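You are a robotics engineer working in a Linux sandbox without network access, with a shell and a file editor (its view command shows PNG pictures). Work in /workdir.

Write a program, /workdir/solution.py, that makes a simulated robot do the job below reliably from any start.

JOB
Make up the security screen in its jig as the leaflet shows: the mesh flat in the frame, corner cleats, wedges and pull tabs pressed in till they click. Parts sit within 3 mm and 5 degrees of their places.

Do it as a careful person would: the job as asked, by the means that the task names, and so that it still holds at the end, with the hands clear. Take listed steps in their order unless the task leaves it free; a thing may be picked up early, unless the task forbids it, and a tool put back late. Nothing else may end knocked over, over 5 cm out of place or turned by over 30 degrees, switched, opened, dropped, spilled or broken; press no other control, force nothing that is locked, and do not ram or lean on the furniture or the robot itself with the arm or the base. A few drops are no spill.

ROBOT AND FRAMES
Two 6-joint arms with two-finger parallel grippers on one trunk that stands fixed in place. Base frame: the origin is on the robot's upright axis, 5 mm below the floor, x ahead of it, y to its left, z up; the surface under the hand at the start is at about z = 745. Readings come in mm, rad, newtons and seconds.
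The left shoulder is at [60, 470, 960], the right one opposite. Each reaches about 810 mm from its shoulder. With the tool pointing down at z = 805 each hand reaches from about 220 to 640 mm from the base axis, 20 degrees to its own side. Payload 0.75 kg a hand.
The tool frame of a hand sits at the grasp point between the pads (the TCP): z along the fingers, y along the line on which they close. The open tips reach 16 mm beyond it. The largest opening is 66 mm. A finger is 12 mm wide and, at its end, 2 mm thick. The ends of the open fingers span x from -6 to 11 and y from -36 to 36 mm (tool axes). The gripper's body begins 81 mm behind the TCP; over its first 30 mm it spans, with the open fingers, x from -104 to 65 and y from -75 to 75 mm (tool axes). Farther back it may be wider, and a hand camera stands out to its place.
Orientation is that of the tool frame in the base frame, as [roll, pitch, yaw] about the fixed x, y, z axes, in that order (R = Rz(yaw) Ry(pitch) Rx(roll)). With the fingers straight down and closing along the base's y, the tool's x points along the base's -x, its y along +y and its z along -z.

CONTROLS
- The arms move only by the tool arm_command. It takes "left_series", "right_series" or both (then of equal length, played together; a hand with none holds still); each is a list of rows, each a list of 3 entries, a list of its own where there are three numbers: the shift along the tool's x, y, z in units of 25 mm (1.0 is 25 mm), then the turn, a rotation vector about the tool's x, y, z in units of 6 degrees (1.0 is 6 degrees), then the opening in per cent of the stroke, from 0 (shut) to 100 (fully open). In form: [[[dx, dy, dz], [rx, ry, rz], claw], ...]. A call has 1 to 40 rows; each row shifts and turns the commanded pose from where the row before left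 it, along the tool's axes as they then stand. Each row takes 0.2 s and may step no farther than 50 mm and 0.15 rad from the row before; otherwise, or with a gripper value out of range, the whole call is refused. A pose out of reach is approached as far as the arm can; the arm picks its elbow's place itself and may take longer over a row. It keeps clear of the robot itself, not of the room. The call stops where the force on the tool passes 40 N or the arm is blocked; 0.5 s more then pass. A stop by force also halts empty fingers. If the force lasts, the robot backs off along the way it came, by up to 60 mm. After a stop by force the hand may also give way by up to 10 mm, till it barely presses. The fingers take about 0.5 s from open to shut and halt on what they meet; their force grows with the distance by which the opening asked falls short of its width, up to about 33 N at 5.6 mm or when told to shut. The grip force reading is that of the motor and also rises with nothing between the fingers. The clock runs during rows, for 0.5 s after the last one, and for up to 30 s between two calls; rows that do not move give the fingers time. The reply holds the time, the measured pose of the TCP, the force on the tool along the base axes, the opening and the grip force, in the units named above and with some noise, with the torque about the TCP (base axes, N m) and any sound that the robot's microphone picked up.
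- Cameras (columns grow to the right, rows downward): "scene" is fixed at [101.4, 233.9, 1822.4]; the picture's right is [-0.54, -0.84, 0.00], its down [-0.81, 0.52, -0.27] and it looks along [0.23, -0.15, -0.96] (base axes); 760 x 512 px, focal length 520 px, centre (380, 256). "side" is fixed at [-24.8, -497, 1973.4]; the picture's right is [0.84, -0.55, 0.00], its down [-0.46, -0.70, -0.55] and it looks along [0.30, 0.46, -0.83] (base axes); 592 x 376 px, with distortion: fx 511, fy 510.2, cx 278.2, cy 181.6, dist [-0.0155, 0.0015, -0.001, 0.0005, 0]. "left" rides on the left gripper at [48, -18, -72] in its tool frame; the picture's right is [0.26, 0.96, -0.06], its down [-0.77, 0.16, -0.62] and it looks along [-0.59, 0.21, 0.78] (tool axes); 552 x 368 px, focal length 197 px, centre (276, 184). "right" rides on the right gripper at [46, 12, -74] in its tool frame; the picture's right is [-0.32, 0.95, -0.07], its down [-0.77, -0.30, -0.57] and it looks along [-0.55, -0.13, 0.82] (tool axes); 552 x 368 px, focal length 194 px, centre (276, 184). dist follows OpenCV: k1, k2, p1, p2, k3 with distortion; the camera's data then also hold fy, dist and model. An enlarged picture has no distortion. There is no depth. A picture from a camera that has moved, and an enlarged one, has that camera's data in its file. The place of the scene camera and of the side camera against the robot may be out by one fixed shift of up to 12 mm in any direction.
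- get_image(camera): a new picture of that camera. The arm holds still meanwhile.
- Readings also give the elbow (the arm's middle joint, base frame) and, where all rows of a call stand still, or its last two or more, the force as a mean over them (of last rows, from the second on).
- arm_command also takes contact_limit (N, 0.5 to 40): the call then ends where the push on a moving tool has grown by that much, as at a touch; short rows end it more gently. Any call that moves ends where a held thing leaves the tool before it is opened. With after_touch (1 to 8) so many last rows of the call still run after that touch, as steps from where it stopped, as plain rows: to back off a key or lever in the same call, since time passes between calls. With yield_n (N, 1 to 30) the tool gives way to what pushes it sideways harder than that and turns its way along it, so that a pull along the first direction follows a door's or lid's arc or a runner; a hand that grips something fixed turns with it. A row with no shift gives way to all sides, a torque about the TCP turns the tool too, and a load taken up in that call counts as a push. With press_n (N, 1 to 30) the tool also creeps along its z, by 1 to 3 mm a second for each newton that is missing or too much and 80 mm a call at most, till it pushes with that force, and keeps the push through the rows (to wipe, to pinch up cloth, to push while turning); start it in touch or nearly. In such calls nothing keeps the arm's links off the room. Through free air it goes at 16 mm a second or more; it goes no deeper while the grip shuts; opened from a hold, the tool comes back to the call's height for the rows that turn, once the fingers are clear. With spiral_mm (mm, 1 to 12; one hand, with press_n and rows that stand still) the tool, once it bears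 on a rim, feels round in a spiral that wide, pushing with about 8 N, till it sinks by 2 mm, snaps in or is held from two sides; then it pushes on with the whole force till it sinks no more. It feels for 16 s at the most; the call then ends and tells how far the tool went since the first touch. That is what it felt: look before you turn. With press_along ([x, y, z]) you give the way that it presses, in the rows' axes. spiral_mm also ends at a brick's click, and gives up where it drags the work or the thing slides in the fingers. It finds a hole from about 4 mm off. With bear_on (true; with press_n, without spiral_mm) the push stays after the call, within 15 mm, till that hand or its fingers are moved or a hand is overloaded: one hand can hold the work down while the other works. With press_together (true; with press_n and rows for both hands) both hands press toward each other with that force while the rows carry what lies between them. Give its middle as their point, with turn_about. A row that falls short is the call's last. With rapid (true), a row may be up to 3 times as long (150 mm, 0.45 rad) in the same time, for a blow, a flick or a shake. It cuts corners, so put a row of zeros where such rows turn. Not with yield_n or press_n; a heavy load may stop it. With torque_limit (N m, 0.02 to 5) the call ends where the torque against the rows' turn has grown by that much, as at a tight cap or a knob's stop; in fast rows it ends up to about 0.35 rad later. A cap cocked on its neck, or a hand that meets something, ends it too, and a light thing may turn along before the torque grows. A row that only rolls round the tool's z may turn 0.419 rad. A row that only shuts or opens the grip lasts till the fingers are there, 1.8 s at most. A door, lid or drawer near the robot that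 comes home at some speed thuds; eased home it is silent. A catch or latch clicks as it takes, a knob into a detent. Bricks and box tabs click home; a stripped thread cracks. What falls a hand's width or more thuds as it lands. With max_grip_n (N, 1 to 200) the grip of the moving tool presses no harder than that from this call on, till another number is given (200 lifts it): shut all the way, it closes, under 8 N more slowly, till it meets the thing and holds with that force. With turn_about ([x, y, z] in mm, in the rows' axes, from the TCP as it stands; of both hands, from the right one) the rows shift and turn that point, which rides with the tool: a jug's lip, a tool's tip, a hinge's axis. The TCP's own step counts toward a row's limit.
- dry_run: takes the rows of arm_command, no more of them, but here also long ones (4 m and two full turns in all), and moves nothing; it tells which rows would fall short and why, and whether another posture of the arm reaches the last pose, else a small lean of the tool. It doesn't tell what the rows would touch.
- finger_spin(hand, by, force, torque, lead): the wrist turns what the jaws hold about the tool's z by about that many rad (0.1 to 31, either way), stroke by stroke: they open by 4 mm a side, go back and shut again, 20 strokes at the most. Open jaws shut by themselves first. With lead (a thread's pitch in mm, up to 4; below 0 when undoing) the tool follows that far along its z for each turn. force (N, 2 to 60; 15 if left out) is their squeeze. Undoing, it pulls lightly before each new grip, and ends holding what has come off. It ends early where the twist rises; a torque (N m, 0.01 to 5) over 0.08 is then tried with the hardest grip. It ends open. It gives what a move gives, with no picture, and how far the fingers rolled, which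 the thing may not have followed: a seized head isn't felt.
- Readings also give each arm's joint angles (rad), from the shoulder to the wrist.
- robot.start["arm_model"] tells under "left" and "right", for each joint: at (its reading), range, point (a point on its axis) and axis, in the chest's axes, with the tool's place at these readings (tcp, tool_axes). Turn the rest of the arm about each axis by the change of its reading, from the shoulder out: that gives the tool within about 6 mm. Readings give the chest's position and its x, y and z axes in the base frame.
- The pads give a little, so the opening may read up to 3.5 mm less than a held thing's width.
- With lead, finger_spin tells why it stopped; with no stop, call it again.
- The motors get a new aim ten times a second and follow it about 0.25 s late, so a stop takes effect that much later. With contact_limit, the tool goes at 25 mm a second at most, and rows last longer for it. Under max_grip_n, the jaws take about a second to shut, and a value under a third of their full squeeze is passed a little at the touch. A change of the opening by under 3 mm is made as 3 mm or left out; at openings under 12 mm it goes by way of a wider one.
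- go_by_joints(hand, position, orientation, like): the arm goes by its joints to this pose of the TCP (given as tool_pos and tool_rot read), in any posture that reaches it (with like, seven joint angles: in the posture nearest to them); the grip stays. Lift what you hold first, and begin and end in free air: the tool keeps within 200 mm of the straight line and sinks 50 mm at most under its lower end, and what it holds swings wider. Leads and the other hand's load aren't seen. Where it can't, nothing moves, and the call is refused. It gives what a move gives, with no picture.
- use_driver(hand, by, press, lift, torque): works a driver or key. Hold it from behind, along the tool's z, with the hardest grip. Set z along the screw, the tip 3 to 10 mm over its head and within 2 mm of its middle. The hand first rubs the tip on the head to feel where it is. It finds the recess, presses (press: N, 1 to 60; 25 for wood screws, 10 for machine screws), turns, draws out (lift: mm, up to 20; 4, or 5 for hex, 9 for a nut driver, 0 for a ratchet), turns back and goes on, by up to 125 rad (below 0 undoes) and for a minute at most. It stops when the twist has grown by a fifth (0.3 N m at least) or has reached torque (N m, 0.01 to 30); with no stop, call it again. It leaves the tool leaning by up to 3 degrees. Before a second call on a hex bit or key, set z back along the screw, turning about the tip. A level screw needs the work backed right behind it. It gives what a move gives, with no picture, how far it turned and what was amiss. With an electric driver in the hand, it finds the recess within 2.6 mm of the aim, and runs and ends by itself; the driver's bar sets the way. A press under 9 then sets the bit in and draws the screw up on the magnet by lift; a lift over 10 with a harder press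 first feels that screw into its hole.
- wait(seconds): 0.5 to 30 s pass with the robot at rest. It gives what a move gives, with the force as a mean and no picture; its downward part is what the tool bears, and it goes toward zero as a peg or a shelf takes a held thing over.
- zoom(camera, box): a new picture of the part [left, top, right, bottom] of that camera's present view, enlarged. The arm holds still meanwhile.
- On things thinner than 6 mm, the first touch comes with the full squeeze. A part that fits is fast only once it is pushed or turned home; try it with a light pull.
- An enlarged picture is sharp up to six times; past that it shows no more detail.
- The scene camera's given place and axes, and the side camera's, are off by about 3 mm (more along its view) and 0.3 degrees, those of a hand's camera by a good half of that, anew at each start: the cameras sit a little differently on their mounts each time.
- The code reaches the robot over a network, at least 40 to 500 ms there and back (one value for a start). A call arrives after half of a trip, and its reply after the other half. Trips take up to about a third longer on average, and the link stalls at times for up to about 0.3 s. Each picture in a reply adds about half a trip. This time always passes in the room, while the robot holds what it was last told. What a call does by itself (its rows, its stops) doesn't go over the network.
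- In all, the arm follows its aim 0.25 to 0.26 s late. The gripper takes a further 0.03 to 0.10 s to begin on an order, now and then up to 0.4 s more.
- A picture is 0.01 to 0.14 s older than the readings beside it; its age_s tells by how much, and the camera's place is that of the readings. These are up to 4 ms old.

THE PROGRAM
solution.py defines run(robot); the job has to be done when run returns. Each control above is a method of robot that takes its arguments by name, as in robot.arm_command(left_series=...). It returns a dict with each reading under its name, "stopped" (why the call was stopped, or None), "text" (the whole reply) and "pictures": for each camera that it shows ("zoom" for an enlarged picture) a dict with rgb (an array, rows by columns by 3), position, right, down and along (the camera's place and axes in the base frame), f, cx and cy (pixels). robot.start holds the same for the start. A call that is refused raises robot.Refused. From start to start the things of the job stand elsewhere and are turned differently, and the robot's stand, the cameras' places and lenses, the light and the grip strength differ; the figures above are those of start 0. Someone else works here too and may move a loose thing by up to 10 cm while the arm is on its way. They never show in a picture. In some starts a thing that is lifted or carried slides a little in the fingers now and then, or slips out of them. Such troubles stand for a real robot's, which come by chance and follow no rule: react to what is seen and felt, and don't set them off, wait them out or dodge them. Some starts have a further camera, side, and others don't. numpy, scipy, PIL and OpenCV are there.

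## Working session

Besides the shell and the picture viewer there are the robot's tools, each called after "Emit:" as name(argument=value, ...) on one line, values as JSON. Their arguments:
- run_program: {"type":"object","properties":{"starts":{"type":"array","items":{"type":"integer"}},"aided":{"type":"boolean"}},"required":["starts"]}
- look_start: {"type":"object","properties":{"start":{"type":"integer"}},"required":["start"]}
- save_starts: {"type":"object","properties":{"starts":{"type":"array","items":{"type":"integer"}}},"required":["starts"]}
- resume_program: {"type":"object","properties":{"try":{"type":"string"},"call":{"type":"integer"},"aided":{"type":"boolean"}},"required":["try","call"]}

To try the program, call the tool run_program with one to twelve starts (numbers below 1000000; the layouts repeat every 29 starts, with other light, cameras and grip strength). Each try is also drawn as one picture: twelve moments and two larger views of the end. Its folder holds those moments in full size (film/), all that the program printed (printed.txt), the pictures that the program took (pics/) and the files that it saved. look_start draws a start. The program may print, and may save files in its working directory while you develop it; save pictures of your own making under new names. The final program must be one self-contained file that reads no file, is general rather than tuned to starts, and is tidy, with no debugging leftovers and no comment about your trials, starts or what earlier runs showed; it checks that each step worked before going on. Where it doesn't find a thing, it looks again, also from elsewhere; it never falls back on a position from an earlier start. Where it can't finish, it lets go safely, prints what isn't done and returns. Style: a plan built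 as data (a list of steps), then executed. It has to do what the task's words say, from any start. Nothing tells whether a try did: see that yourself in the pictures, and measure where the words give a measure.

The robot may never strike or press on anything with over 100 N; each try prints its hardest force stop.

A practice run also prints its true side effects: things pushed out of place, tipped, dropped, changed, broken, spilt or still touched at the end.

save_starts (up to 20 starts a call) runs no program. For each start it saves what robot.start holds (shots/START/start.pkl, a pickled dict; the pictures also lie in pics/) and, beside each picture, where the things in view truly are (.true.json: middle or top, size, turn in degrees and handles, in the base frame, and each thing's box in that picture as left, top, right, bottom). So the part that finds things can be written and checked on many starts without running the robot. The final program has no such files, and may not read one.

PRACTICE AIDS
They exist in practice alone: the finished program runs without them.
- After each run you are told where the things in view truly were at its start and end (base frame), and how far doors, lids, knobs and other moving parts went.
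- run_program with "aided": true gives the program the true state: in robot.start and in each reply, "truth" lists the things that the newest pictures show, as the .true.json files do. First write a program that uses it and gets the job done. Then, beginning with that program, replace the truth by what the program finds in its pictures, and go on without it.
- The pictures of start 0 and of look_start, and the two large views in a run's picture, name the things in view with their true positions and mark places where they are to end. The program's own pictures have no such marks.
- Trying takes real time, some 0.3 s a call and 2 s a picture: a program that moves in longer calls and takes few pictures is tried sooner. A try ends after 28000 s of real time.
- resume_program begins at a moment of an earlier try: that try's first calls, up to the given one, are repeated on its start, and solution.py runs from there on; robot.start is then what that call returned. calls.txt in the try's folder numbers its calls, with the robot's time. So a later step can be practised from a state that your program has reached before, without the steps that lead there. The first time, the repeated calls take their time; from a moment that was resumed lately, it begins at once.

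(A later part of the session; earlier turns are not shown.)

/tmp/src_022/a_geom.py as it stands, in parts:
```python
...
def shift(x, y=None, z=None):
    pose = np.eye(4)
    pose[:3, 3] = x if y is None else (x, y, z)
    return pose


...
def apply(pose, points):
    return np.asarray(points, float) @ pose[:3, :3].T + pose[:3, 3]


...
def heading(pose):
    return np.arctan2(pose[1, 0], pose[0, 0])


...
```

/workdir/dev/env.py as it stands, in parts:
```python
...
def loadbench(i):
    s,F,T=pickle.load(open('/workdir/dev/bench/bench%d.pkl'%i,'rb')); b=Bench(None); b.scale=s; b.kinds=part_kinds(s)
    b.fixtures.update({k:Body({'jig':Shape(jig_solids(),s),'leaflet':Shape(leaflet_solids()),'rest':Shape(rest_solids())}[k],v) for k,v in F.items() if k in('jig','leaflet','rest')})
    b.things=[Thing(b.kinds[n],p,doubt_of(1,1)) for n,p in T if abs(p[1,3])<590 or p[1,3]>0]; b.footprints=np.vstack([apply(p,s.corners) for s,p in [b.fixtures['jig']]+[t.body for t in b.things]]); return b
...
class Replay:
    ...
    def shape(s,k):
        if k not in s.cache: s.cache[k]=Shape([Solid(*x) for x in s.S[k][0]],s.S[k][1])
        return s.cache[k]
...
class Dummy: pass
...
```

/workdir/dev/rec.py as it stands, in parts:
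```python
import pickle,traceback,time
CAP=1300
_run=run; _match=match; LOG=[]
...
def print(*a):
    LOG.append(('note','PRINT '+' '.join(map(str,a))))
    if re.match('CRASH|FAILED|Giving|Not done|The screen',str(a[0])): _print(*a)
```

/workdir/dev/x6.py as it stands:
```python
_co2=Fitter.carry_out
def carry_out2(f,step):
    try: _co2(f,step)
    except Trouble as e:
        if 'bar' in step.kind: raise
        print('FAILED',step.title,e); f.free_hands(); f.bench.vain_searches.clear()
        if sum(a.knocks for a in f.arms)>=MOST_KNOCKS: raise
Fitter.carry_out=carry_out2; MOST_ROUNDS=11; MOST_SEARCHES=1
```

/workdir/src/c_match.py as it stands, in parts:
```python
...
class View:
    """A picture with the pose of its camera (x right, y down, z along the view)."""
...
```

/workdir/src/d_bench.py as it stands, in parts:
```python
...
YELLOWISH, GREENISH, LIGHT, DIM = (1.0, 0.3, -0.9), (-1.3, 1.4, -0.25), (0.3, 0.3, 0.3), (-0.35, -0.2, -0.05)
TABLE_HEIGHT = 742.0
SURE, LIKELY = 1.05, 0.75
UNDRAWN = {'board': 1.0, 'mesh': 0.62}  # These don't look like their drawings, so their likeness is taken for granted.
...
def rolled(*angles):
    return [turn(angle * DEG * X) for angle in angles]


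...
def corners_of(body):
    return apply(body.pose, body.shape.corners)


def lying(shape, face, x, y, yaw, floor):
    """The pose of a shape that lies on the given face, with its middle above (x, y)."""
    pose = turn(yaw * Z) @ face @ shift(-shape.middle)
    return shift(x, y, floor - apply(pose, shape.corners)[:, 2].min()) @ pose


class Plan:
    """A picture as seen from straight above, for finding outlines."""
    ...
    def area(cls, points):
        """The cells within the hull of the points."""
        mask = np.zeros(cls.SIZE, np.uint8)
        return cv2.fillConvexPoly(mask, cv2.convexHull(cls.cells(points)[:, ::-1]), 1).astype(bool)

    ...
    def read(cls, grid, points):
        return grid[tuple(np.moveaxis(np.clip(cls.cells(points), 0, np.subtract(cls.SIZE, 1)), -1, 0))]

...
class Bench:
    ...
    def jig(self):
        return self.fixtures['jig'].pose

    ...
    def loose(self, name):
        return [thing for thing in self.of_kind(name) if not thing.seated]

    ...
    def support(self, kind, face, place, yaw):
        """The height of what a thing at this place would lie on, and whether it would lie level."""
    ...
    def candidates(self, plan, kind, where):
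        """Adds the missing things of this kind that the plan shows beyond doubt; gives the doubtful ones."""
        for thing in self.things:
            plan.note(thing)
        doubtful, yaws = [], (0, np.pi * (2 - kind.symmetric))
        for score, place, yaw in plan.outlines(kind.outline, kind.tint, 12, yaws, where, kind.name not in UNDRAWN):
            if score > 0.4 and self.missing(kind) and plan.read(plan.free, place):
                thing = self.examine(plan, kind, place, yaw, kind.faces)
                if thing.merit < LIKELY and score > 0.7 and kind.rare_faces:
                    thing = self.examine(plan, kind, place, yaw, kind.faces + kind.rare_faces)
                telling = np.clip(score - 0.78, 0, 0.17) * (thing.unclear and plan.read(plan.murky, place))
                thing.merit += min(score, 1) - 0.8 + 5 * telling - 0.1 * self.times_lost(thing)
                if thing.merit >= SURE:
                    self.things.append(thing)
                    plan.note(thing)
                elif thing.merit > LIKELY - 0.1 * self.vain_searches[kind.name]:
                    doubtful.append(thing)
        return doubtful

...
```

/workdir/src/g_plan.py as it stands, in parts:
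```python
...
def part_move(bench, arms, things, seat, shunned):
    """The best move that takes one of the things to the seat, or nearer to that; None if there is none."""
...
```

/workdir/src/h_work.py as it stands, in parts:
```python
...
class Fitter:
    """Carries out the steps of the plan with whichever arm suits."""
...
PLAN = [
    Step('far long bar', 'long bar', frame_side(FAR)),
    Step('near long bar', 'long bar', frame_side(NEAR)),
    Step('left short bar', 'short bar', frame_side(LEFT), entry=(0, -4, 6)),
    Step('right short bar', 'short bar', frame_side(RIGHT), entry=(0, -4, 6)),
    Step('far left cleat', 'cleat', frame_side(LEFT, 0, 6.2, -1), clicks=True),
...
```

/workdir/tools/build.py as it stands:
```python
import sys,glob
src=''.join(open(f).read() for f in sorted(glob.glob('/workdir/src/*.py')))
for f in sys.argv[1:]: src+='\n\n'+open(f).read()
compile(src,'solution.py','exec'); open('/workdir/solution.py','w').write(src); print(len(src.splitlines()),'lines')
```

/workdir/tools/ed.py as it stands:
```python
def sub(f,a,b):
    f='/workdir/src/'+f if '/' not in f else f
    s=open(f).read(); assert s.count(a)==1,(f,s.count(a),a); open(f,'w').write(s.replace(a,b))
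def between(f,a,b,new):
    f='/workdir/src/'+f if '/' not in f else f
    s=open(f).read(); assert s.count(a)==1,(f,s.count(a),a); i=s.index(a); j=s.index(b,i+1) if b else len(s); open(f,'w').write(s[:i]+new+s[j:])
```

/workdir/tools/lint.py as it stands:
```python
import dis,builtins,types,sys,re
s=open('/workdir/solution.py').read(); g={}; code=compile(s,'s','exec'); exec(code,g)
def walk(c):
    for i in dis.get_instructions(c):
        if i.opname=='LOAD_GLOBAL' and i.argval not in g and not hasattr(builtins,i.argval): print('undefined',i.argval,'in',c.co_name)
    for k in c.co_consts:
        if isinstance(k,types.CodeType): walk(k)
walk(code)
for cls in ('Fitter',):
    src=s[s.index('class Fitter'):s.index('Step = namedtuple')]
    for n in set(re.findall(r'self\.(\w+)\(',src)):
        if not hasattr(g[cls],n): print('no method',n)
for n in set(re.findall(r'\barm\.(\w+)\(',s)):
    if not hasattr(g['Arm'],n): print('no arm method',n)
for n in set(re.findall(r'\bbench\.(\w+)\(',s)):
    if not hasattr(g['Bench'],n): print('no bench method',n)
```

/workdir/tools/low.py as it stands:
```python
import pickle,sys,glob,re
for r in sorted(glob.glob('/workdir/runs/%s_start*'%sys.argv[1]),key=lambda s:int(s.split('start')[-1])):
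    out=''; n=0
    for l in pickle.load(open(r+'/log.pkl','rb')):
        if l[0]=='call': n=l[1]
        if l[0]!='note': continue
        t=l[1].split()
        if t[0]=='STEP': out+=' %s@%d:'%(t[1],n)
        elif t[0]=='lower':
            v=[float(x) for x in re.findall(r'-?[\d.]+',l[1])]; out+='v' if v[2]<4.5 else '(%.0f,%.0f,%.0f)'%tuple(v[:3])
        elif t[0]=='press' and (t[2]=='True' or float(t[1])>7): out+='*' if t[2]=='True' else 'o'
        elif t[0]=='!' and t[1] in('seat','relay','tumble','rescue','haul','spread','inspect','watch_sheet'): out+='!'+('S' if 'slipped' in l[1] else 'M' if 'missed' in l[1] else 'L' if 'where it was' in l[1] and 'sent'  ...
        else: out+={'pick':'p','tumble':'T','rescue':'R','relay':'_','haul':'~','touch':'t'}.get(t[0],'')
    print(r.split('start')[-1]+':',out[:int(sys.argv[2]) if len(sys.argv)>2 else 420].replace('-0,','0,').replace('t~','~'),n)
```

```bash
cd /workdir && cat > /tmp/e5.py <<'EOF'
exec(open('/workdir/tools/ed.py').read())
sub('d_bench.py','SURE, LIKELY = 1.05, 0.75','CERTAIN, SURE, LIKELY = 1.3, 1.05, 0.75')
sub('d_bench.py','''                if thing.merit >= SURE:
                    self.things.append''','''                if thing.merit >= (SURE if kind.name in UNDRAWN else CERTAIN):
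                    self.things.append''')
EOF
python3 /tmp/e5.py; (python3 dev/t_survey2.py 023s58 023s61 023s63 >/tmp/p1.txt 2>&1 & python3 dev/t_survey2.py 023s65 023s66 023s68 023s71 > /tmp/p2.txt 2>&1; wait); cat /tmp/p1.txt /tmp/p2.txt | sed 's/ b1[^ ]*BAD.*0\/0//'; (python3 dev/t_plan.py 1 7 >/tmp/p1.txt 2>&1 & python3 dev/t_plan.py 5 3 > /tmp/p2.txt 2>&1; wait); cat /tmp/p1.txt /tmp/p2.txt
cat > /tmp/v.py <<'EOF'
exec(open('/workdir/dev/env.py').read())
# rescue planning for things dropped about the frame
rng=np.random.default_rng(0)
for i in (0,7,10):
    b=loadbench(i); r=Dummy(); r.start=pickle.load(open('/workdir/shots/%d/start.pkl'%i,'rb')); f=Fitter(r); b.latest=Plan(View(r.start['pictures']['scene']),b.beyond_table); out=''
    for st in PLAN:
        seat=b.jig@shift((b.scale-1)*st.place[:3,3])@st.place; t=b.loose(st.kind)[0]; b.latest.contrast[cv2.dilate(np.uint8(Plan.area(corners_of(t.body))),np.ones((13,13)))>0]=0
        if st.kind!='mesh':
            face=rolled(rng.choice([0,49,90,180]) if 'wedge' in st.kind else 90 if st.kind=='tab' else 45)[0]; pl=apply(seat,t.kind.shape.middle)[:2]+rng.normal(0,10,2); yaw=heading(seat)+rng.normal(0,.2); t.pose=shift(0,0,0)
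            t.pose=lying(t.kind.shape,face,*pl,yaw,b.support(t.kind,face,pl,yaw)[0]); t.unclear=t.kind.tint==DIM; t0=time.time()
            m=part_move(b,f.arms,[t],seat,[]); out+=' %s:%s'%(st.kind[-3:],'%s%s%.0f/%.0fs'%(m.arm.side[0],m.manner[:3],m.cost,time.time()-t0) if m else 'XXX')
        t.pose,t.seated=seat,True
    print(i,out)
EOF
python3 /tmp/v.py
```

```text
023s58 n 15 zooms 27/27 meshgap 30  m120 lb113
023s61 n 16 zooms 26/35 meshgap 10  m121 t122 sb115
023s63 n 16 zooms 25/25 meshgap 30  sb121
023s65 n 16 zooms 33/37 meshgap 30  sw112 t110 sw96
023s66 n 16 zooms 27/37 meshgap 30  t107
023s68 n 16 zooms 34/36 meshgap 30  lb124 lb123 sb115
023s71 n 16 zooms 35/37 meshgap 30  sw118
1 LB:l4 LB:l3 SB:l SB:r~l^r C:l C:r C:l C:l M:r LW:r_l3 LW:r SW:r SW:r_l T:l T:l_l_r 13s
7 LB:l^r5 LB:l~l SB:l SB:l^r C:l C:l_r C:l_r C:l M:r LW:r4 LW:r SW:r SW:r_l T:l T:r_r 22s
5 LB:l^r LB:l_r SB:l SB:l^r C:r4 C:r C:r C:l M:r LW:r LW:r SW:r SW:r T:l_r T:l_r 12s
3 LB:l LB:l SB:l SB:l C:l C:l C:l C:l M:r LW:r LW:r SW:r SW:r_l T:l T:l 8s
0  bar:lres5/1s bar:lsea1/0s bar:lsea1/0s bar:rsea4/2s eat:lsea0/0s eat:lres7/2s eat:rsea0/0s eat:lsea0/0s dge:lres5/2s dge:lres5/2s dge:lres5/3s dge:lres5/3s tab:lres7/4s tab:lres5/4s
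7  bar:XXX bar:rsea2/0s bar:lsea1/0s bar:rsea1/0s eat:lsea2/0s eat:rsea5/2s eat:rsea0/0s eat:lsea0/0s dge:rres9/1s dge:rres5/1s dge:rres5/2s dge:lres6/2s tab:lres7/2s tab:rres5/3s
10  bar:rres15/3s bar:rsea1/0s bar:lrel4/1s bar:rsea1/0s eat:lrel6/1s eat:rsea1/0s eat:rsea0/0s eat:rsea0/0s dge:rres6/1s dge:rres5/1s dge:rres5/2s dge:rres6/2s tab:rres5/3s tab:rres6/2s
```

```bash
cd /workdir && sed -i 's/^CAP=1300/CAP=1250/' dev/rec.py && python3 tools/build.py dev/dbg.py dev/x6.py dev/rec.py && python3 tools/lint.py; df -h /workdir | tail -1; du -sh runs | tail -1
```

```text
2390 lines
/dev/vda        252G   15G   67G  18% /
13G	runs
```

Emit:
run_program(starts=[58,59,60,61,62,63,64,65,66,68,70,71], aided=true)

```text
start 58: the program ran to its end; ended at 1941 s after 1182 calls; force stops 7, the hardest at 46 N; side effects: none; picture: runs/024_start58/film.png
truly, at the start (base frame, mm): long frame bar middle [675.0, 393.0, 752.0], turned 54.0 degrees; short frame bar middle [364.0, 419.0, 752.0], turned -74.0 degrees; long frame bar middle [510.0, 473.0, 752.0], turned -66.0 degrees; short frame bar middle [299.0, 354.0, 752.0], turned -75.0 degrees; steel mesh sheet middle [523.0, -199.0, 772.0], turned -80.0 degrees; corner cleat middle [291.0, 573.0, 753.0], turned 123.0 degrees; long mesh wedge middle [398.0, -228.0, 761.0], turned -85.0 degrees; corner cleat middle [224.0, 391.0, 753.0], turned 1.0 degrees; short mesh wedge middle [314.0, -235.0, 761.0], turned 95.0 degrees; pull tab middle [292.0, -8.0, 752.0], turned -11.0 degrees; corner cleat middle [287.0, 169.0, 753.0], turned 87.0 degrees; long mesh wedge middle [356.0, -231.0, 761.0], turned -85.0 degrees; corner cleat middle [252.0, 77.0, 753.0], turned 25.0 degrees; short mesh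 wedge middle [473.0, -66.0, 752.0], turned 3.0 degrees; pull tab middle [294.0, -72.0, 752.0], turned -77.0 degrees; wedge board middle [335.0, -233.0, 753.0], turned -85.0 degrees
truly, at the end (base frame, mm): long frame bar middle [383.0, 97.0, 764.0], turned -85.0 degrees; short frame bar middle [445.0, 205.0, 764.0], turned -175.0 degrees; long frame bar middle [527.0, 110.0, 764.0], turned 95.0 degrees; short frame bar middle [465.0, 2.0, 764.0], turned 5.0 degrees; steel mesh sheet middle [454.0, 103.0, 769.0], turned -85.0 degrees; corner cleat middle [530.0, 14.0, 771.0], turned 5.0 degrees; long mesh wedge middle [389.0, 97.0, 771.0], turned 95.0 degrees; corner cleat middle [380.0, 193.0, 771.0], turned -175.0 degrees; short mesh wedge middle [464.0, 8.0, 771.0], turned -175.0 degrees; pull tab middle [444.0, 214.0, 778.0], turned -175.0 degrees; corner cleat middle [512.0, 205.0, 771.0], turned 95.0 degrees; long mesh wedge middle [521.0, 109.0, 771.0], turned -85.0 degrees; corner cleat middle [398.0, 1.0, 771.0], turned -85.0 degrees; short mesh wedge middle [446.0, 199.0, 771.0], turned -175.0 degrees; pull tab middle [466.0, -7.0, 778.0], turned -175.0 degrees; pull handle box middle [375.0, -853.0, 758.0], turned -87.0 degrees
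The screen is made up.

start 59: the program crashed; ended at 2078 s after 1251 calls; force stops 10, the hardest at 47 N; side effects: ss wedge0 is still touched; picture: runs/024_start59/film.png
truly, at the start (base frame, mm): long frame bar middle [493.0, 303.0, 748.0], turned -98.0 degrees; short frame bar middle [563.0, 285.0, 748.0], turned 74.0 degrees; long frame bar middle [668.0, 284.0, 748.0], turned -92.0 degrees; short frame bar middle [376.0, 269.0, 748.0], turned -73.0 degrees; steel mesh sheet middle [599.0, -198.0, 770.0], turned -120.0 degrees; corner cleat middle [348.0, 444.0, 748.0], turned 139.0 degrees; long mesh wedge middle [466.0, -270.0, 757.0], turned -75.0 degrees; corner cleat middle [380.0, 41.0, 748.0], turned 116.0 degrees; short mesh wedge middle [390.0, -291.0, 757.0], turned 105.0 degrees; pull tab middle [313.0, 42.0, 747.0], turned -80.0 degrees; corner cleat middle [323.0, 258.0, 748.0], turned -85.0 degrees; long mesh wedge middle [428.0, -281.0, 757.0], turned -75.0 degrees; corner cleat middle [325.0, 177.0, 748.0], turned -179.0 degrees; short mesh wedge middle [353.0, -105.0, 748.0], turned 37.0 degrees; pull tab middle [377.0, 108.0, 747.0], turned 97.0 degrees; wedge board middle [409.0, -286.0, 748.0], turned -75.0 degrees
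truly, at the end (base frame, mm): long frame bar middle [593.0, 15.0, 759.0], turned 95.0 degrees; short frame bar middle [517.0, 105.0, 759.0], turned -175.0 degrees; long frame bar middle [457.0, 3.0, 759.0], turned -85.0 degrees; short frame bar middle [534.0, -88.0, 759.0], turned 5.0 degrees; steel mesh sheet middle [525.0, 9.0, 764.0], turned -85.0 degrees; corner cleat middle [471.0, -87.0, 766.0], turned -85.0 degrees; long mesh wedge middle [463.0, 17.0, 774.0], turned 95.0 degrees; corner cleat middle [596.0, -77.0, 766.0], turned 5.0 degrees; short mesh wedge middle [388.0, -291.0, 757.0], turned 105.0 degrees; pull tab middle [313.0, 42.0, 747.0], turned -80.0 degrees; corner cleat middle [455.0, 94.0, 766.0], turned -175.0 degrees; long mesh wedge middle [588.0, 14.0, 766.0], turned -85.0 degrees; corner cleat middle [580.0, 105.0, 766.0], turned 95.0 degrees; short mesh wedge middle [353.0, -105.0, 748.0], turned 37.0 degrees; pull tab middle [377.0, 108.0, 747.0], turned 97.0 degrees; mesh rest middle [597.0, -204.0, 755.0], turned -95.0 degrees
call cap

start 60: the program ran to its end; ended at 1716 s after 1032 calls; force stops 1, the hardest at 44 N; side effects: none; picture: runs/024_start60/film.png
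truly, at the start (base frame, mm): long frame bar middle [558.0, 411.0, 739.0], turned 94.0 degrees; short frame bar middle [372.0, 389.0, 739.0], turned -70.0 degrees; long frame bar middle [471.0, 357.0, 739.0], turned 94.0 degrees; short frame bar middle [315.0, 331.0, 739.0], turned -75.0 degrees; steel mesh sheet middle [626.0, -219.0, 758.0], turned 119.0 degrees; corner cleat middle [254.0, 313.0, 740.0], turned -76.0 degrees; long mesh wedge middle [454.0, -268.0, 749.0], turned -72.0 degrees; corner cleat middle [251.0, 171.0, 740.0], turned 22.0 degrees; short mesh wedge middle [372.0, -296.0, 749.0], turned 108.0 degrees; pull tab middle [301.0, -131.0, 739.0], turned 56.0 degrees; corner cleat middle [326.0, 53.0, 740.0], turned 41.0 degrees; long mesh wedge middle [413.0, -282.0, 749.0], turned -72.0 degrees; corner cleat middle [306.0, 124.0, 740.0], turned -150.0 degrees; short mesh wedge middle [331.0, -309.0, 749.0], turned 108.0 degrees; pull tab middle [392.0, -116.0, 739.0], turned -54.0 degrees; wedge board middle [392.0, -289.0, 740.0], turned -72.0 degrees
truly, at the end (base frame, mm): long frame bar middle [407.0, 72.0, 752.0], turned -83.0 degrees; short frame bar middle [467.0, 185.0, 752.0], turned -173.0 degrees; long frame bar middle [553.0, 90.0, 752.0], turned 97.0 degrees; short frame bar middle [493.0, -23.0, 752.0], turned 7.0 degrees; steel mesh sheet middle [479.0, 81.0, 757.0], turned 97.0 degrees; corner cleat middle [400.0, 171.0, 759.0], turned -173.0 degrees; long mesh wedge middle [547.0, 89.0, 761.0], turned 97.0 degrees; corner cleat middle [424.0, -25.0, 759.0], turned -83.0 degrees; short mesh wedge middle [468.0, 179.0, 759.0], turned 7.0 degrees; pull tab middle [466.0, 195.0, 766.0], turned -173.0 degrees; corner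 cleat middle [559.0, -9.0, 759.0], turned 7.0 degrees; long mesh wedge middle [413.0, 73.0, 759.0], turned 97.0 degrees; corner cleat middle [535.0, 187.0, 759.0], turned 97.0 degrees; short mesh wedge middle [492.0, -16.0, 759.0], turned -173.0 degrees; pull tab middle [494.0, -32.0, 766.0], turned -173.0 degrees; pull handle box middle [426.0, -877.0, 746.0], turned -85.0 degrees
The screen is made up.

start 61: the program ran to its end; ended at 1443 s after 793 calls; force stops 5, the hardest at 49 N; side effects: none; picture: runs/024_start61/film.png
truly, at the start (base frame, mm): long frame bar middle [632.0, 351.0, 756.0], turned -99.0 degrees; short frame bar middle [506.0, 390.0, 756.0], turned 74.0 degrees; long frame bar middle [398.0, 357.0, 756.0], turned 74.0 degrees; short frame bar middle [325.0, 328.0, 756.0], turned -113.0 degrees; steel mesh sheet middle [532.0, -178.0, 775.0], turned -65.0 degrees; corner cleat middle [315.0, 549.0, 757.0], turned -100.0 degrees; long mesh wedge middle [373.0, -280.0, 765.0], turned -102.0 degrees; corner cleat middle [579.0, 29.0, 757.0], turned 59.0 degrees; short mesh wedge middle [294.0, -263.0, 765.0], turned 78.0 degrees; pull tab middle [279.0, 170.0, 756.0], turned -10.0 degrees; corner cleat middle [240.0, 224.0, 757.0], turned 84.0 degrees; long mesh wedge middle [333.0, -272.0, 765.0], turned -102.0 degrees; corner cleat middle [261.0, -64.0, 757.0], turned -32.0 degrees; short mesh wedge middle [267.0, -140.0, 756.0], turned 171.0 degrees; pull tab middle [255.0, 469.0, 756.0], turned 52.0 degrees; wedge board middle [314.0, -267.0, 757.0], turned -102.0 degrees
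truly, at the end (base frame, mm): long frame bar middle [374.0, 62.0, 768.0], turned -93.0 degrees; short frame bar middle [448.0, 157.0, 768.0], turned 177.0 degrees; long frame bar middle [512.0, 55.0, 768.0], turned 87.0 degrees; short frame bar middle [437.0, -39.0, 768.0], turned -3.0 degrees; steel mesh sheet middle [443.0, 59.0, 773.0], turned -93.0 degrees; corner cleat middle [375.0, -30.0, 774.0], turned -93.0 degrees; long mesh wedge middle [506.0, 56.0, 775.0], turned -93.0 degrees; corner cleat middle [385.0, 154.0, 774.0], turned 177.0 degrees; short mesh wedge middle [448.0, 151.0, 775.0], turned 177.0 degrees; pull tab middle [437.0, -48.0, 781.0], turned 177.0 degrees; corner cleat middle [511.0, 148.0, 775.0], turned 87.0 degrees; long mesh wedge middle [380.0, 58.0, 779.0], turned -93.0 degrees; corner cleat middle [501.0, -36.0, 775.0], turned -3.0 degrees; short mesh wedge middle [437.0, -33.0, 775.0], turned -3.0 degrees; pull tab middle [449.0, 165.0, 781.0], turned -4.0 degrees; pull handle box middle [226.0, -876.0, 764.0], turned -95.0 degrees
FAILED near long wedge it has not worked after many attempts
The screen is made up.

start 62: the program ran to its end; ended at 1690 s after 1052 calls; force stops 2, the hardest at 45 N; side effects: none; picture: runs/024_start62/film.png
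truly, at the start (base frame, mm): long frame bar middle [470.0, 408.0, 744.0], turned 97.0 degrees; short frame bar middle [675.0, 153.0, 744.0], turned -81.0 degrees; long frame bar middle [583.0, 329.0, 744.0], turned -83.0 degrees; short frame bar middle [390.0, 325.0, 744.0], turned -112.0 degrees; steel mesh sheet middle [614.0, -211.0, 764.0], turned -116.0 degrees; corner cleat middle [334.0, -138.0, 745.0], turned 22.0 degrees; long mesh wedge middle [448.0, -315.0, 753.0], turned -98.0 degrees; corner cleat middle [362.0, 144.0, 745.0], turned 30.0 degrees; short mesh wedge middle [464.0, -153.0, 744.0], turned -174.0 degrees; pull tab middle [308.0, 203.0, 744.0], turned -114.0 degrees; corner cleat middle [376.0, 26.0, 745.0], turned -98.0 degrees; long mesh wedge middle [410.0, -295.0, 753.0], turned -97.0 degrees; corner cleat middle [304.0, 44.0, 745.0], turned 77.0 degrees; short mesh wedge middle [328.0, -285.0, 753.0], turned 83.0 degrees; pull tab middle [339.0, 466.0, 744.0], turned 124.0 degrees; wedge board middle [389.0, -293.0, 745.0], turned -97.0 degrees
truly, at the end (base frame, mm): long frame bar middle [579.0, 15.0, 756.0], turned 89.0 degrees; short frame bar middle [507.0, -84.0, 756.0], turned -1.0 degrees; long frame bar middle [438.0, 18.0, 756.0], turned -91.0 degrees; short frame bar middle [510.0, 116.0, 756.0], turned 179.0 degrees; steel mesh sheet middle [509.0, 16.0, 761.0], turned -91.0 degrees; corner cleat middle [442.0, -77.0, 763.0], turned -91.0 degrees; long mesh wedge middle [444.0, 17.0, 763.0], turned 89.0 degrees; corner cleat middle [575.0, 109.0, 763.0], turned 89.0 degrees; short mesh wedge middle [510.0, 110.0, 763.0], turned -1.0 degrees; pull tab middle [507.0, -93.0, 769.0], turned -1.0 degrees; corner cleat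 middle [445.0, 111.0, 763.0], turned 179.0 degrees; long mesh wedge middle [573.0, 15.0, 763.0], turned -91.0 degrees; corner cleat middle [572.0, -79.0, 763.0], turned -1.0 degrees; short mesh wedge middle [507.0, -78.0, 763.0], turned 179.0 degrees; pull tab middle [510.0, 125.0, 769.0], turned -2.0 degrees; pull handle box middle [327.0, -927.0, 751.0], turned -93.0 degrees
The screen is made up.

start 63: the program did not end by itself; ended at 1176 s after 538 calls; force stops 0; side effects: none; picture: runs/024_start63/film.png
truly, at the start (base frame, mm): long frame bar middle [448.0, 195.0, 746.0], turned -101.0 degrees; short frame bar middle [573.0, 142.0, 746.0], turned 93.0 degrees; long frame bar middle [505.0, 220.0, 746.0], turned 79.0 degrees; short frame bar middle [634.0, 198.0, 746.0], turned -77.0 degrees; steel mesh sheet middle [586.0, -474.0, 766.0], turned 70.0 degrees; corner cleat middle [428.0, 47.0, 746.0], turned -55.0 degrees; long mesh wedge middle [407.0, -451.0, 755.0], turned -103.0 degrees; corner cleat middle [388.0, 247.0, 746.0], turned -97.0 degrees; short mesh wedge middle [408.0, -305.0, 746.0], turned 176.0 degrees; pull tab middle [379.0, 413.0, 745.0], turned 39.0 degrees; corner cleat middle [331.0, -192.0, 746.0], turned 88.0 degrees; long mesh wedge middle [367.0, -442.0, 755.0], turned -103.0 degrees; corner cleat middle [343.0, -47.0, 746.0], turned -60.0 degrees; short mesh wedge middle [298.0, -298.0, 746.0], turned -127.0 degrees; pull tab middle [359.0, 115.0, 745.0], turned 73.0 degrees; wedge board middle [347.0, -438.0, 747.0], turned -103.0 degrees
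truly, at the end (base frame, mm): long frame bar middle [588.0, -144.0, 757.0], turned 84.0 degrees; short frame bar middle [527.0, -37.0, 757.0], turned 174.0 degrees; long frame bar middle [447.0, -130.0, 757.0], turned -96.0 degrees; short frame bar middle [506.0, -237.0, 757.0], turned -6.0 degrees; steel mesh sheet middle [516.0, -137.0, 763.0], turned 84.0 degrees; corner cleat middle [443.0, -225.0, 765.0], turned -96.0 degrees; long mesh wedge middle [407.0, -451.0, 755.0], turned -103.0 degrees; corner cleat middle [462.0, -36.0, 765.0], turned 174.0 degrees; short mesh wedge middle [408.0, -305.0, 746.0], turned 176.0 degrees; pull tab middle [379.0, 413.0, 745.0], turned 39.0 degrees; corner cleat middle [592.0, -50.0, 765.0], turned 84.0 degrees; long mesh wedge middle [367.0, -442.0, 755.0], turned -103.0 degrees; corner cleat middle [572.0, -238.0, 765.0], turned -6.0 degrees; short mesh wedge middle [298.0, -298.0, 746.0], turned -127.0 degrees; pull tab middle [359.0, 115.0, 745.0], turned 73.0 degrees; wedge board middle [347.0, -438.0, 747.0], turned -103.0 degrees

start 64: the program ran to its end; ended at 2008 s after 1066 calls; force stops 2, the hardest at 43 N; side effects: none; picture: runs/024_start64/film.png
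truly, at the start (base frame, mm): long frame bar middle [717.0, 412.0, 749.0], turned 21.0 degrees; short frame bar middle [440.0, 340.0, 749.0], turned 99.0 degrees; long frame bar middle [358.0, 385.0, 749.0], turned 85.0 degrees; short frame bar middle [495.0, 377.0, 749.0], turned 102.0 degrees; steel mesh sheet middle [601.0, -210.0, 770.0], turned 113.0 degrees; corner cleat middle [268.0, 486.0, 750.0], turned -76.0 degrees; long mesh wedge middle [482.0, -243.0, 759.0], turned -87.0 degrees; corner cleat middle [284.0, 388.0, 750.0], turned -62.0 degrees; short mesh wedge middle [392.0, -247.0, 759.0], turned 93.0 degrees; pull tab middle [311.0, 85.0, 748.0], turned 40.0 degrees; corner cleat middle [281.0, 303.0, 750.0], turned -167.0 degrees; long mesh wedge middle [437.0, -245.0, 759.0], turned -87.0 degrees; corner cleat middle [290.0, 179.0, 750.0], turned 30.0 degrees; short mesh wedge middle [346.0, -249.0, 759.0], turned 93.0 degrees; pull tab middle [327.0, 0.0, 748.0], turned -53.0 degrees; wedge board middle [414.0, -246.0, 750.0], turned -87.0 degrees
truly, at the end (base frame, mm): long frame bar middle [428.0, 72.0, 762.0], turned -85.0 degrees; short frame bar middle [497.0, 189.0, 762.0], turned -175.0 degrees; long frame bar middle [584.0, 85.0, 762.0], turned 95.0 degrees; short frame bar middle [515.0, -31.0, 762.0], turned 5.0 degrees; steel mesh sheet middle [506.0, 79.0, 768.0], turned 95.0 degrees; corner cleat middle [426.0, 177.0, 770.0], turned -175.0 degrees; long mesh wedge middle [577.0, 85.0, 770.0], turned 95.0 degrees; corner cleat middle [443.0, -31.0, 770.0], turned -85.0 degrees; short mesh wedge middle [515.0, -25.0, 770.0], turned 5.0 degrees; pull tab middle [516.0, -41.0, 777.0], turned 4.0 degrees; corner cleat middle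 [586.0, -19.0, 770.0], turned 5.0 degrees; long mesh wedge middle [435.0, 73.0, 770.0], turned -85.0 degrees; corner cleat middle [569.0, 189.0, 770.0], turned 95.0 degrees; short mesh wedge middle [497.0, 182.0, 770.0], turned 5.0 degrees; pull tab middle [496.0, 199.0, 777.0], turned 4.0 degrees; pull handle box middle [416.0, -877.0, 755.0], turned -87.0 degrees
The screen is made up.

start 65: the program ran to its end; ended at 2258 s after 1120 calls; force stops 2, the hardest at 44 N; side effects: none; picture: runs/024_start65/film.png
truly, at the start (base frame, mm): long frame bar middle [736.0, 372.0, 748.0], turned -104.0 degrees; short frame bar middle [540.0, 334.0, 748.0], turned -85.0 degrees; long frame bar middle [609.0, 249.0, 748.0], turned -91.0 degrees; short frame bar middle [469.0, 275.0, 748.0], turned -94.0 degrees; steel mesh sheet middle [599.0, -323.0, 769.0], turned -89.0 degrees; corner cleat middle [457.0, 420.0, 749.0], turned 173.0 degrees; long mesh wedge middle [497.0, -350.0, 758.0], turned -93.0 degrees; corner cleat middle [377.0, 320.0, 749.0], turned 94.0 degrees; short mesh wedge middle [353.0, -191.0, 748.0], turned 64.0 degrees; pull tab middle [502.0, 171.0, 747.0], turned -153.0 degrees; corner cleat middle [378.0, 198.0, 749.0], turned -108.0 degrees; long mesh wedge middle [452.0, -348.0, 758.0], turned -93.0 degrees; corner cleat middle [386.0, 76.0, 749.0], turned 167.0 degrees; short mesh wedge middle [311.0, -357.0, 748.0], turned 86.0 degrees; pull tab middle [360.0, -74.0, 747.0], turned 84.0 degrees; wedge board middle [429.0, -347.0, 749.0], turned -93.0 degrees
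truly, at the end (base frame, mm): long frame bar middle [477.0, -33.0, 761.0], turned -93.0 degrees; short frame bar middle [560.0, 72.0, 761.0], turned 177.0 degrees; long frame bar middle [631.0, -41.0, 761.0], turned 87.0 degrees; short frame bar middle [549.0, -146.0, 761.0], turned -3.0 degrees; steel mesh sheet middle [553.0, -37.0, 767.0], turned -93.0 degrees; corner cleat middle [630.0, 63.0, 769.0], turned 88.0 degrees; long mesh wedge middle [625.0, -40.0, 769.0], turned -93.0 degrees; corner cleat middle [478.0, -137.0, 769.0], turned -93.0 degrees; short mesh wedge middle [549.0, -139.0, 769.0], turned -3.0 degrees; pull tab middle [560.0, 82.0, 776.0], turned -3.0 degrees; corner cleat middle [488.0, 70.0, 769.0], turned 177.0 degrees; long mesh wedge middle [484.0, -33.0, 769.0], turned -93.0 degrees; corner cleat middle [620.0, -143.0, 769.0], turned -3.0 degrees; short mesh wedge middle [559.0, 66.0, 769.0], turned -3.0 degrees; pull tab middle [548.0, -156.0, 776.0], turned 178.0 degrees; pull handle box middle [344.0, -973.0, 755.0], turned -95.0 degrees
The screen is made up.

start 66: the program ran to its end; ended at 2269 s after 1178 calls; force stops 0; side effects: none; picture: runs/024_start66/film.png
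truly, at the start (base frame, mm): long frame bar middle [570.0, 437.0, 743.0], turned -93.0 degrees; short frame bar middle [505.0, 291.0, 743.0], turned 86.0 degrees; long frame bar middle [700.0, 468.0, 743.0], turned -61.0 degrees; short frame bar middle [398.0, 334.0, 743.0], turned -84.0 degrees; steel mesh sheet middle [670.0, -276.0, 763.0], turned 71.0 degrees; corner cleat middle [345.0, 523.0, 744.0], turned -177.0 degrees; long mesh wedge middle [525.0, -280.0, 753.0], turned -88.0 degrees; corner cleat middle [337.0, 365.0, 744.0], turned -119.0 degrees; short mesh wedge middle [380.0, -40.0, 744.0], turned -42.0 degrees; pull tab middle [322.0, -120.0, 743.0], turned -106.0 degrees; corner cleat middle [338.0, 268.0, 744.0], turned -63.0 degrees; long mesh wedge middle [481.0, -282.0, 753.0], turned -88.0 degrees; corner cleat middle [337.0, 164.0, 744.0], turned 16.0 degrees; short mesh wedge middle [334.0, -238.0, 744.0], turned 102.0 degrees; pull tab middle [375.0, -154.0, 743.0], turned -162.0 degrees; wedge board middle [458.0, -283.0, 744.0], turned -88.0 degrees
truly, at the end (base frame, mm): long frame bar middle [614.0, 51.0, 756.0], turned 96.0 degrees; short frame bar middle [550.0, -64.0, 756.0], turned 6.0 degrees; long frame bar middle [462.0, 35.0, 756.0], turned -84.0 degrees; short frame bar middle [527.0, 150.0, 756.0], turned -174.0 degrees; steel mesh sheet middle [537.0, 43.0, 762.0], turned 96.0 degrees; corner cleat middle [479.0, -66.0, 763.0], turned -84.0 degrees; long mesh wedge middle [608.0, 50.0, 764.0], turned 96.0 degrees; corner cleat middle [597.0, 151.0, 763.0], turned 96.0 degrees; short mesh wedge middle [372.0, 22.0, 742.0], turned -77.0 degrees; pull tab middle [526.0, 160.0, 770.0], turned 7.0 degrees; corner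 cleat middle [458.0, 136.0, 763.0], turned -174.0 degrees; long mesh wedge middle [469.0, 36.0, 764.0], turned -84.0 degrees; corner cleat middle [619.0, -51.0, 763.0], turned 6.0 degrees; short mesh wedge middle [549.0, -58.0, 764.0], turned 6.0 degrees; pull tab middle [551.0, -74.0, 770.0], turned -174.0 degrees
FAILED left short wedge it has not worked after many attempts
The screen is made up.

start 68: the program ran to its end; ended at 1663 s after 835 calls; force stops 1, the hardest at 47 N; side effects: none; picture: runs/024_start68/film.png
truly, at the start (base frame, mm): long frame bar middle [403.0, 147.0, 751.0], turned -94.0 degrees; short frame bar middle [528.0, 226.0, 751.0], turned 76.0 degrees; long frame bar middle [474.0, 289.0, 751.0], turned -96.0 degrees; short frame bar middle [608.0, 138.0, 751.0], turned -98.0 degrees; steel mesh sheet middle [579.0, -419.0, 772.0], turned 116.0 degrees; corner cleat middle [352.0, -36.0, 752.0], turned -60.0 degrees; long mesh wedge middle [473.0, -448.0, 760.0], turned -93.0 degrees; corner cleat middle [321.0, 174.0, 752.0], turned 162.0 degrees; short mesh wedge middle [723.0, -388.0, 751.0], turned 63.0 degrees; pull tab middle [376.0, -169.0, 750.0], turned -151.0 degrees; corner cleat middle [329.0, 66.0, 752.0], turned -81.0 degrees; long mesh wedge middle [431.0, -454.0, 760.0], turned -92.0 degrees; corner cleat middle [595.0, -275.0, 752.0], turned -86.0 degrees; short mesh wedge middle [441.0, -285.0, 751.0], turned -10.0 degrees; pull tab middle [393.0, 315.0, 750.0], turned -90.0 degrees; wedge board middle [411.0, -445.0, 752.0], turned -93.0 degrees
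truly, at the end (base frame, mm): long frame bar middle [441.0, -106.0, 763.0], turned -90.0 degrees; short frame bar middle [512.0, -6.0, 763.0], turned -180.0 degrees; long frame bar middle [583.0, -106.0, 763.0], turned 90.0 degrees; short frame bar middle [513.0, -207.0, 763.0], turned 0.0 degrees; steel mesh sheet middle [511.0, -105.0, 768.0], turned 90.0 degrees; corner cleat middle [448.0, -201.0, 770.0], turned -90.0 degrees; long mesh wedge middle [447.0, -106.0, 770.0], turned -90.0 degrees; corner cleat middle [577.0, -11.0, 770.0], turned 90.0 degrees; short mesh wedge middle [512.0, -12.0, 770.0], turned 0.0 degrees; pull tab middle [511.0, 4.0, 776.0], turned -179.0 degrees; corner cleat middle [446.0, -12.0, 770.0], turned -179.0 degrees; long mesh wedge middle [577.0, -106.0, 770.0], turned -90.0 degrees; corner cleat middle [578.0, -200.0, 770.0], turned 0.0 degrees; short mesh wedge middle [513.0, -201.0, 770.0], turned 0.0 degrees; pull tab middle [513.0, -216.0, 776.0], turned 0.0 degrees; wedge board middle [410.0, -445.0, 752.0], turned -92.0 degrees
The screen is made up.

start 70: the program ran to its end; ended at 2126 s after 1183 calls; force stops 6, the hardest at 46 N; side effects: none; picture: runs/024_start70/film.png
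truly, at the start (base frame, mm): long frame bar middle [654.0, 299.0, 742.0], turned -107.0 degrees; short frame bar middle [425.0, 299.0, 742.0], turned -98.0 degrees; long frame bar middle [356.0, 318.0, 742.0], turned 89.0 degrees; short frame bar middle [526.0, 303.0, 742.0], turned -78.0 degrees; steel mesh sheet middle [596.0, -310.0, 764.0], turned 107.0 degrees; corner cleat middle [321.0, 479.0, 743.0], turned 169.0 degrees; long mesh wedge middle [452.0, -293.0, 752.0], turned -66.0 degrees; corner cleat middle [297.0, 316.0, 743.0], turned -110.0 degrees; short mesh wedge middle [343.0, -263.0, 752.0], turned 113.0 degrees; pull tab middle [312.0, 125.0, 742.0], turned -35.0 degrees; corner cleat middle [325.0, -54.0, 743.0], turned -18.0 degrees; long mesh wedge middle [611.0, -143.0, 742.0], turned 14.0 degrees; corner cleat middle [349.0, 34.0, 743.0], turned -119.0 degrees; short mesh wedge middle [331.0, -346.0, 752.0], turned -66.0 degrees; pull tab middle [328.0, -162.0, 742.0], turned 115.0 degrees; wedge board middle [392.0, -320.0, 743.0], turned -66.0 degrees
truly, at the end (base frame, mm): long frame bar middle [416.0, -1.0, 755.0], turned -85.0 degrees; short frame bar middle [501.0, -101.0, 755.0], turned 5.0 degrees; long frame bar middle [566.0, 12.0, 755.0], turned 95.0 degrees; short frame bar middle [481.0, 111.0, 755.0], turned -175.0 degrees; steel mesh sheet middle [491.0, 6.0, 761.0], turned 95.0 degrees; corner cleat middle [413.0, 99.0, 763.0], turned -175.0 degrees; long mesh wedge middle [423.0, -1.0, 763.0], turned 95.0 degrees; corner cleat middle [551.0, 112.0, 763.0], turned 95.0 degrees; short mesh wedge middle [500.0, -94.0, 763.0], turned 5.0 degrees; pull tab middle [480.0, 121.0, 769.0], turned 6.0 degrees; corner cleat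 middle [569.0, -88.0, 763.0], turned 5.0 degrees; long mesh wedge middle [560.0, 11.0, 763.0], turned -85.0 degrees; corner cleat middle [432.0, -101.0, 763.0], turned -85.0 degrees; short mesh wedge middle [482.0, 105.0, 763.0], turned -175.0 degrees; pull tab middle [502.0, -111.0, 769.0], turned 5.0 degrees
The screen is made up.

start 71: the program crashed; ended at 2281 s after 1251 calls; force stops 5, the hardest at 47 N; side effects: ss tab3 is still touched; picture: runs/024_start71/film.png
truly, at the start (base frame, mm): long frame bar middle [511.0, 313.0, 750.0], turned -89.0 degrees; short frame bar middle [617.0, 254.0, 750.0], turned -69.0 degrees; long frame bar middle [438.0, 332.0, 750.0], turned -86.0 degrees; short frame bar middle [381.0, 292.0, 750.0], turned -84.0 degrees; steel mesh sheet middle [601.0, -311.0, 768.0], turned -70.0 degrees; corner cleat middle [309.0, 463.0, 751.0], turned 97.0 degrees; long mesh wedge middle [461.0, -313.0, 760.0], turned -86.0 degrees; corner cleat middle [623.0, -141.0, 751.0], turned -43.0 degrees; short mesh wedge middle [354.0, -170.0, 751.0], turned -70.0 degrees; pull tab middle [299.0, -177.0, 750.0], turned -80.0 degrees; corner cleat middle [306.0, 224.0, 751.0], turned 109.0 degrees; long mesh wedge middle [418.0, -316.0, 760.0], turned -86.0 degrees; corner cleat middle [293.0, 100.0, 751.0], turned 171.0 degrees; short mesh wedge middle [293.0, -328.0, 751.0], turned -93.0 degrees; pull tab middle [324.0, -16.0, 750.0], turned -135.0 degrees; wedge board middle [396.0, -317.0, 751.0], turned -86.0 degrees
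truly, at the end (base frame, mm): long frame bar middle [426.0, 6.0, 762.0], turned -86.0 degrees; short frame bar middle [507.0, -94.0, 762.0], turned 4.0 degrees; long frame bar middle [574.0, 16.0, 762.0], turned 94.0 degrees; short frame bar middle [494.0, 116.0, 762.0], turned -176.0 degrees; steel mesh sheet middle [499.0, 11.0, 768.0], turned -86.0 degrees; corner cleat middle [438.0, -93.0, 770.0], turned -86.0 degrees; long mesh wedge middle [432.0, 7.0, 770.0], turned -87.0 degrees; corner cleat middle [575.0, -84.0, 770.0], turned 4.0 degrees; short mesh wedge middle [506.0, -88.0, 770.0], turned -176.0 degrees; pull tab middle [299.0, -177.0, 750.0], turned -80.0 degrees; corner cleat middle [426.0, 105.0, 770.0], turned -177.0 degrees; long mesh wedge middle [568.0, 15.0, 770.0], turned -86.0 degrees; corner cleat middle [562.0, 115.0, 770.0], turned 94.0 degrees; short mesh wedge middle [494.0, 110.0, 770.0], turned -176.0 degrees; pull tab middle [494.0, 124.0, 782.0], turned 4.0 degrees; leaflet middle [801.0, 26.0, 868.0], turned -88.0 degrees
call cap
```

```bash
cd /workdir && python3 tools/low.py 024 600; ls runs | tail -15; ls runs/024_start63; tail -5 runs/024_start63/calls.txt; tail -20 runs/024_start63/printed.txt
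```

```text
58:  0@0:pv 1@66:pv 2@143:pv 3@173:pv 4@206:pv* 5@238:pvot* 6@287:p(2,-2,10)v* 7@330:p(2,4,6)vot* 8@390:~~ 9@448:pv* 10@480:!tvRpvotototopvopv(3,2,5)v* 11@729:p(-1,0,5)otototopvop(0,1,10)v* 12@930:pv_pv* 13@999:pv_pv* 14@1047:!Mpv_p(-1,-2,7)(-2,-3,7)(-4,-4,8)(-3,-6,7)v* 1182
59:  0@0:pv 1@66:pv 2@92:pv 3@123:~pv_pvvvvvpvvvvv!v~~pv 4@507:pv* 5@540:~pvot* 6@602:pvot* 7@653:pvot* 8@695:~ 9@738:pv_p(-4,-5,14)(-2,-6,14)(-1,-5,14)(-2,-5,14)(-5,-6,14)!vp(2,2,5)v* 10@923:p(0,0,5)otototop(3,1,10)otototopvotototopvot 1251
60:  0@0:pv 1@58:pv 2@83:pv 3@113:!Lpv 4@162:pvot* 5@210:pvot* 6@274:pv* 7@311:pv* 8@344:~~~~ 9@439:pv_pvov(-2,-1,7)ovopv!vp(1,1,6)ov* 10@752:pvo(0,0,8)ot* 11@824:p(-2,-3,7)v* 12@890:pv_pv* 13@941:pv_pv* 14@990:pv* 1032
61:  0@0:pv 1@76:pv 2@102:pv 3@128:pv 4@165:pv* 5@201:pvotot* 6@267:pvot* 7@314:pvot* 8@361:~~ 9@420:pv* 10@453:pvotototopvo!S 11@644:pv* 12@681:pv_pv* 13@731:pv* 14@761:p(0,-1,6)* 793
62:  0@0:~pv 1@114:pv 2@140:pv 3@176:~~pv_pv 4@262:pvot* 5@308:~pvot* 6@378:pv* 7@408:pvot* 8@461:~~~ 9@538:p!Sp(4,-5,6)otot* 10@650:pvTpv* 11@720:pvovovovot* 12@850:pv_pv* 13@916:p(3,-1,7)v* 14@969:!Mpv_pv* 1052
023_start68
023_start70
023_start71
024_start58
024_start59
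024_start60
024_start61
024_start62
024_start63
024_start64
024_start65
024_start66
024_start68
024_start70
024_start71
calls.txt
film
film.png
pics
printed.txt
solution.py
534 1165.9 s arm_command
535 1167.0 s arm_command
536 1168.8 s arm_command
537 1175.1 s arm_command
538 1175.5 s zoomTraceback (most recent call last):
  File "/workdir/tools/low.py", line 4, in <module>
    for l in pickle.load(open(r+'/log.pkl','rb')):
                         ~~~~^^^^^^^^^^^^^^^^^^^
FileNotFoundError: [Errno 2] No such file or directory: '/workdir/runs/024_start63/log.pkl'
```

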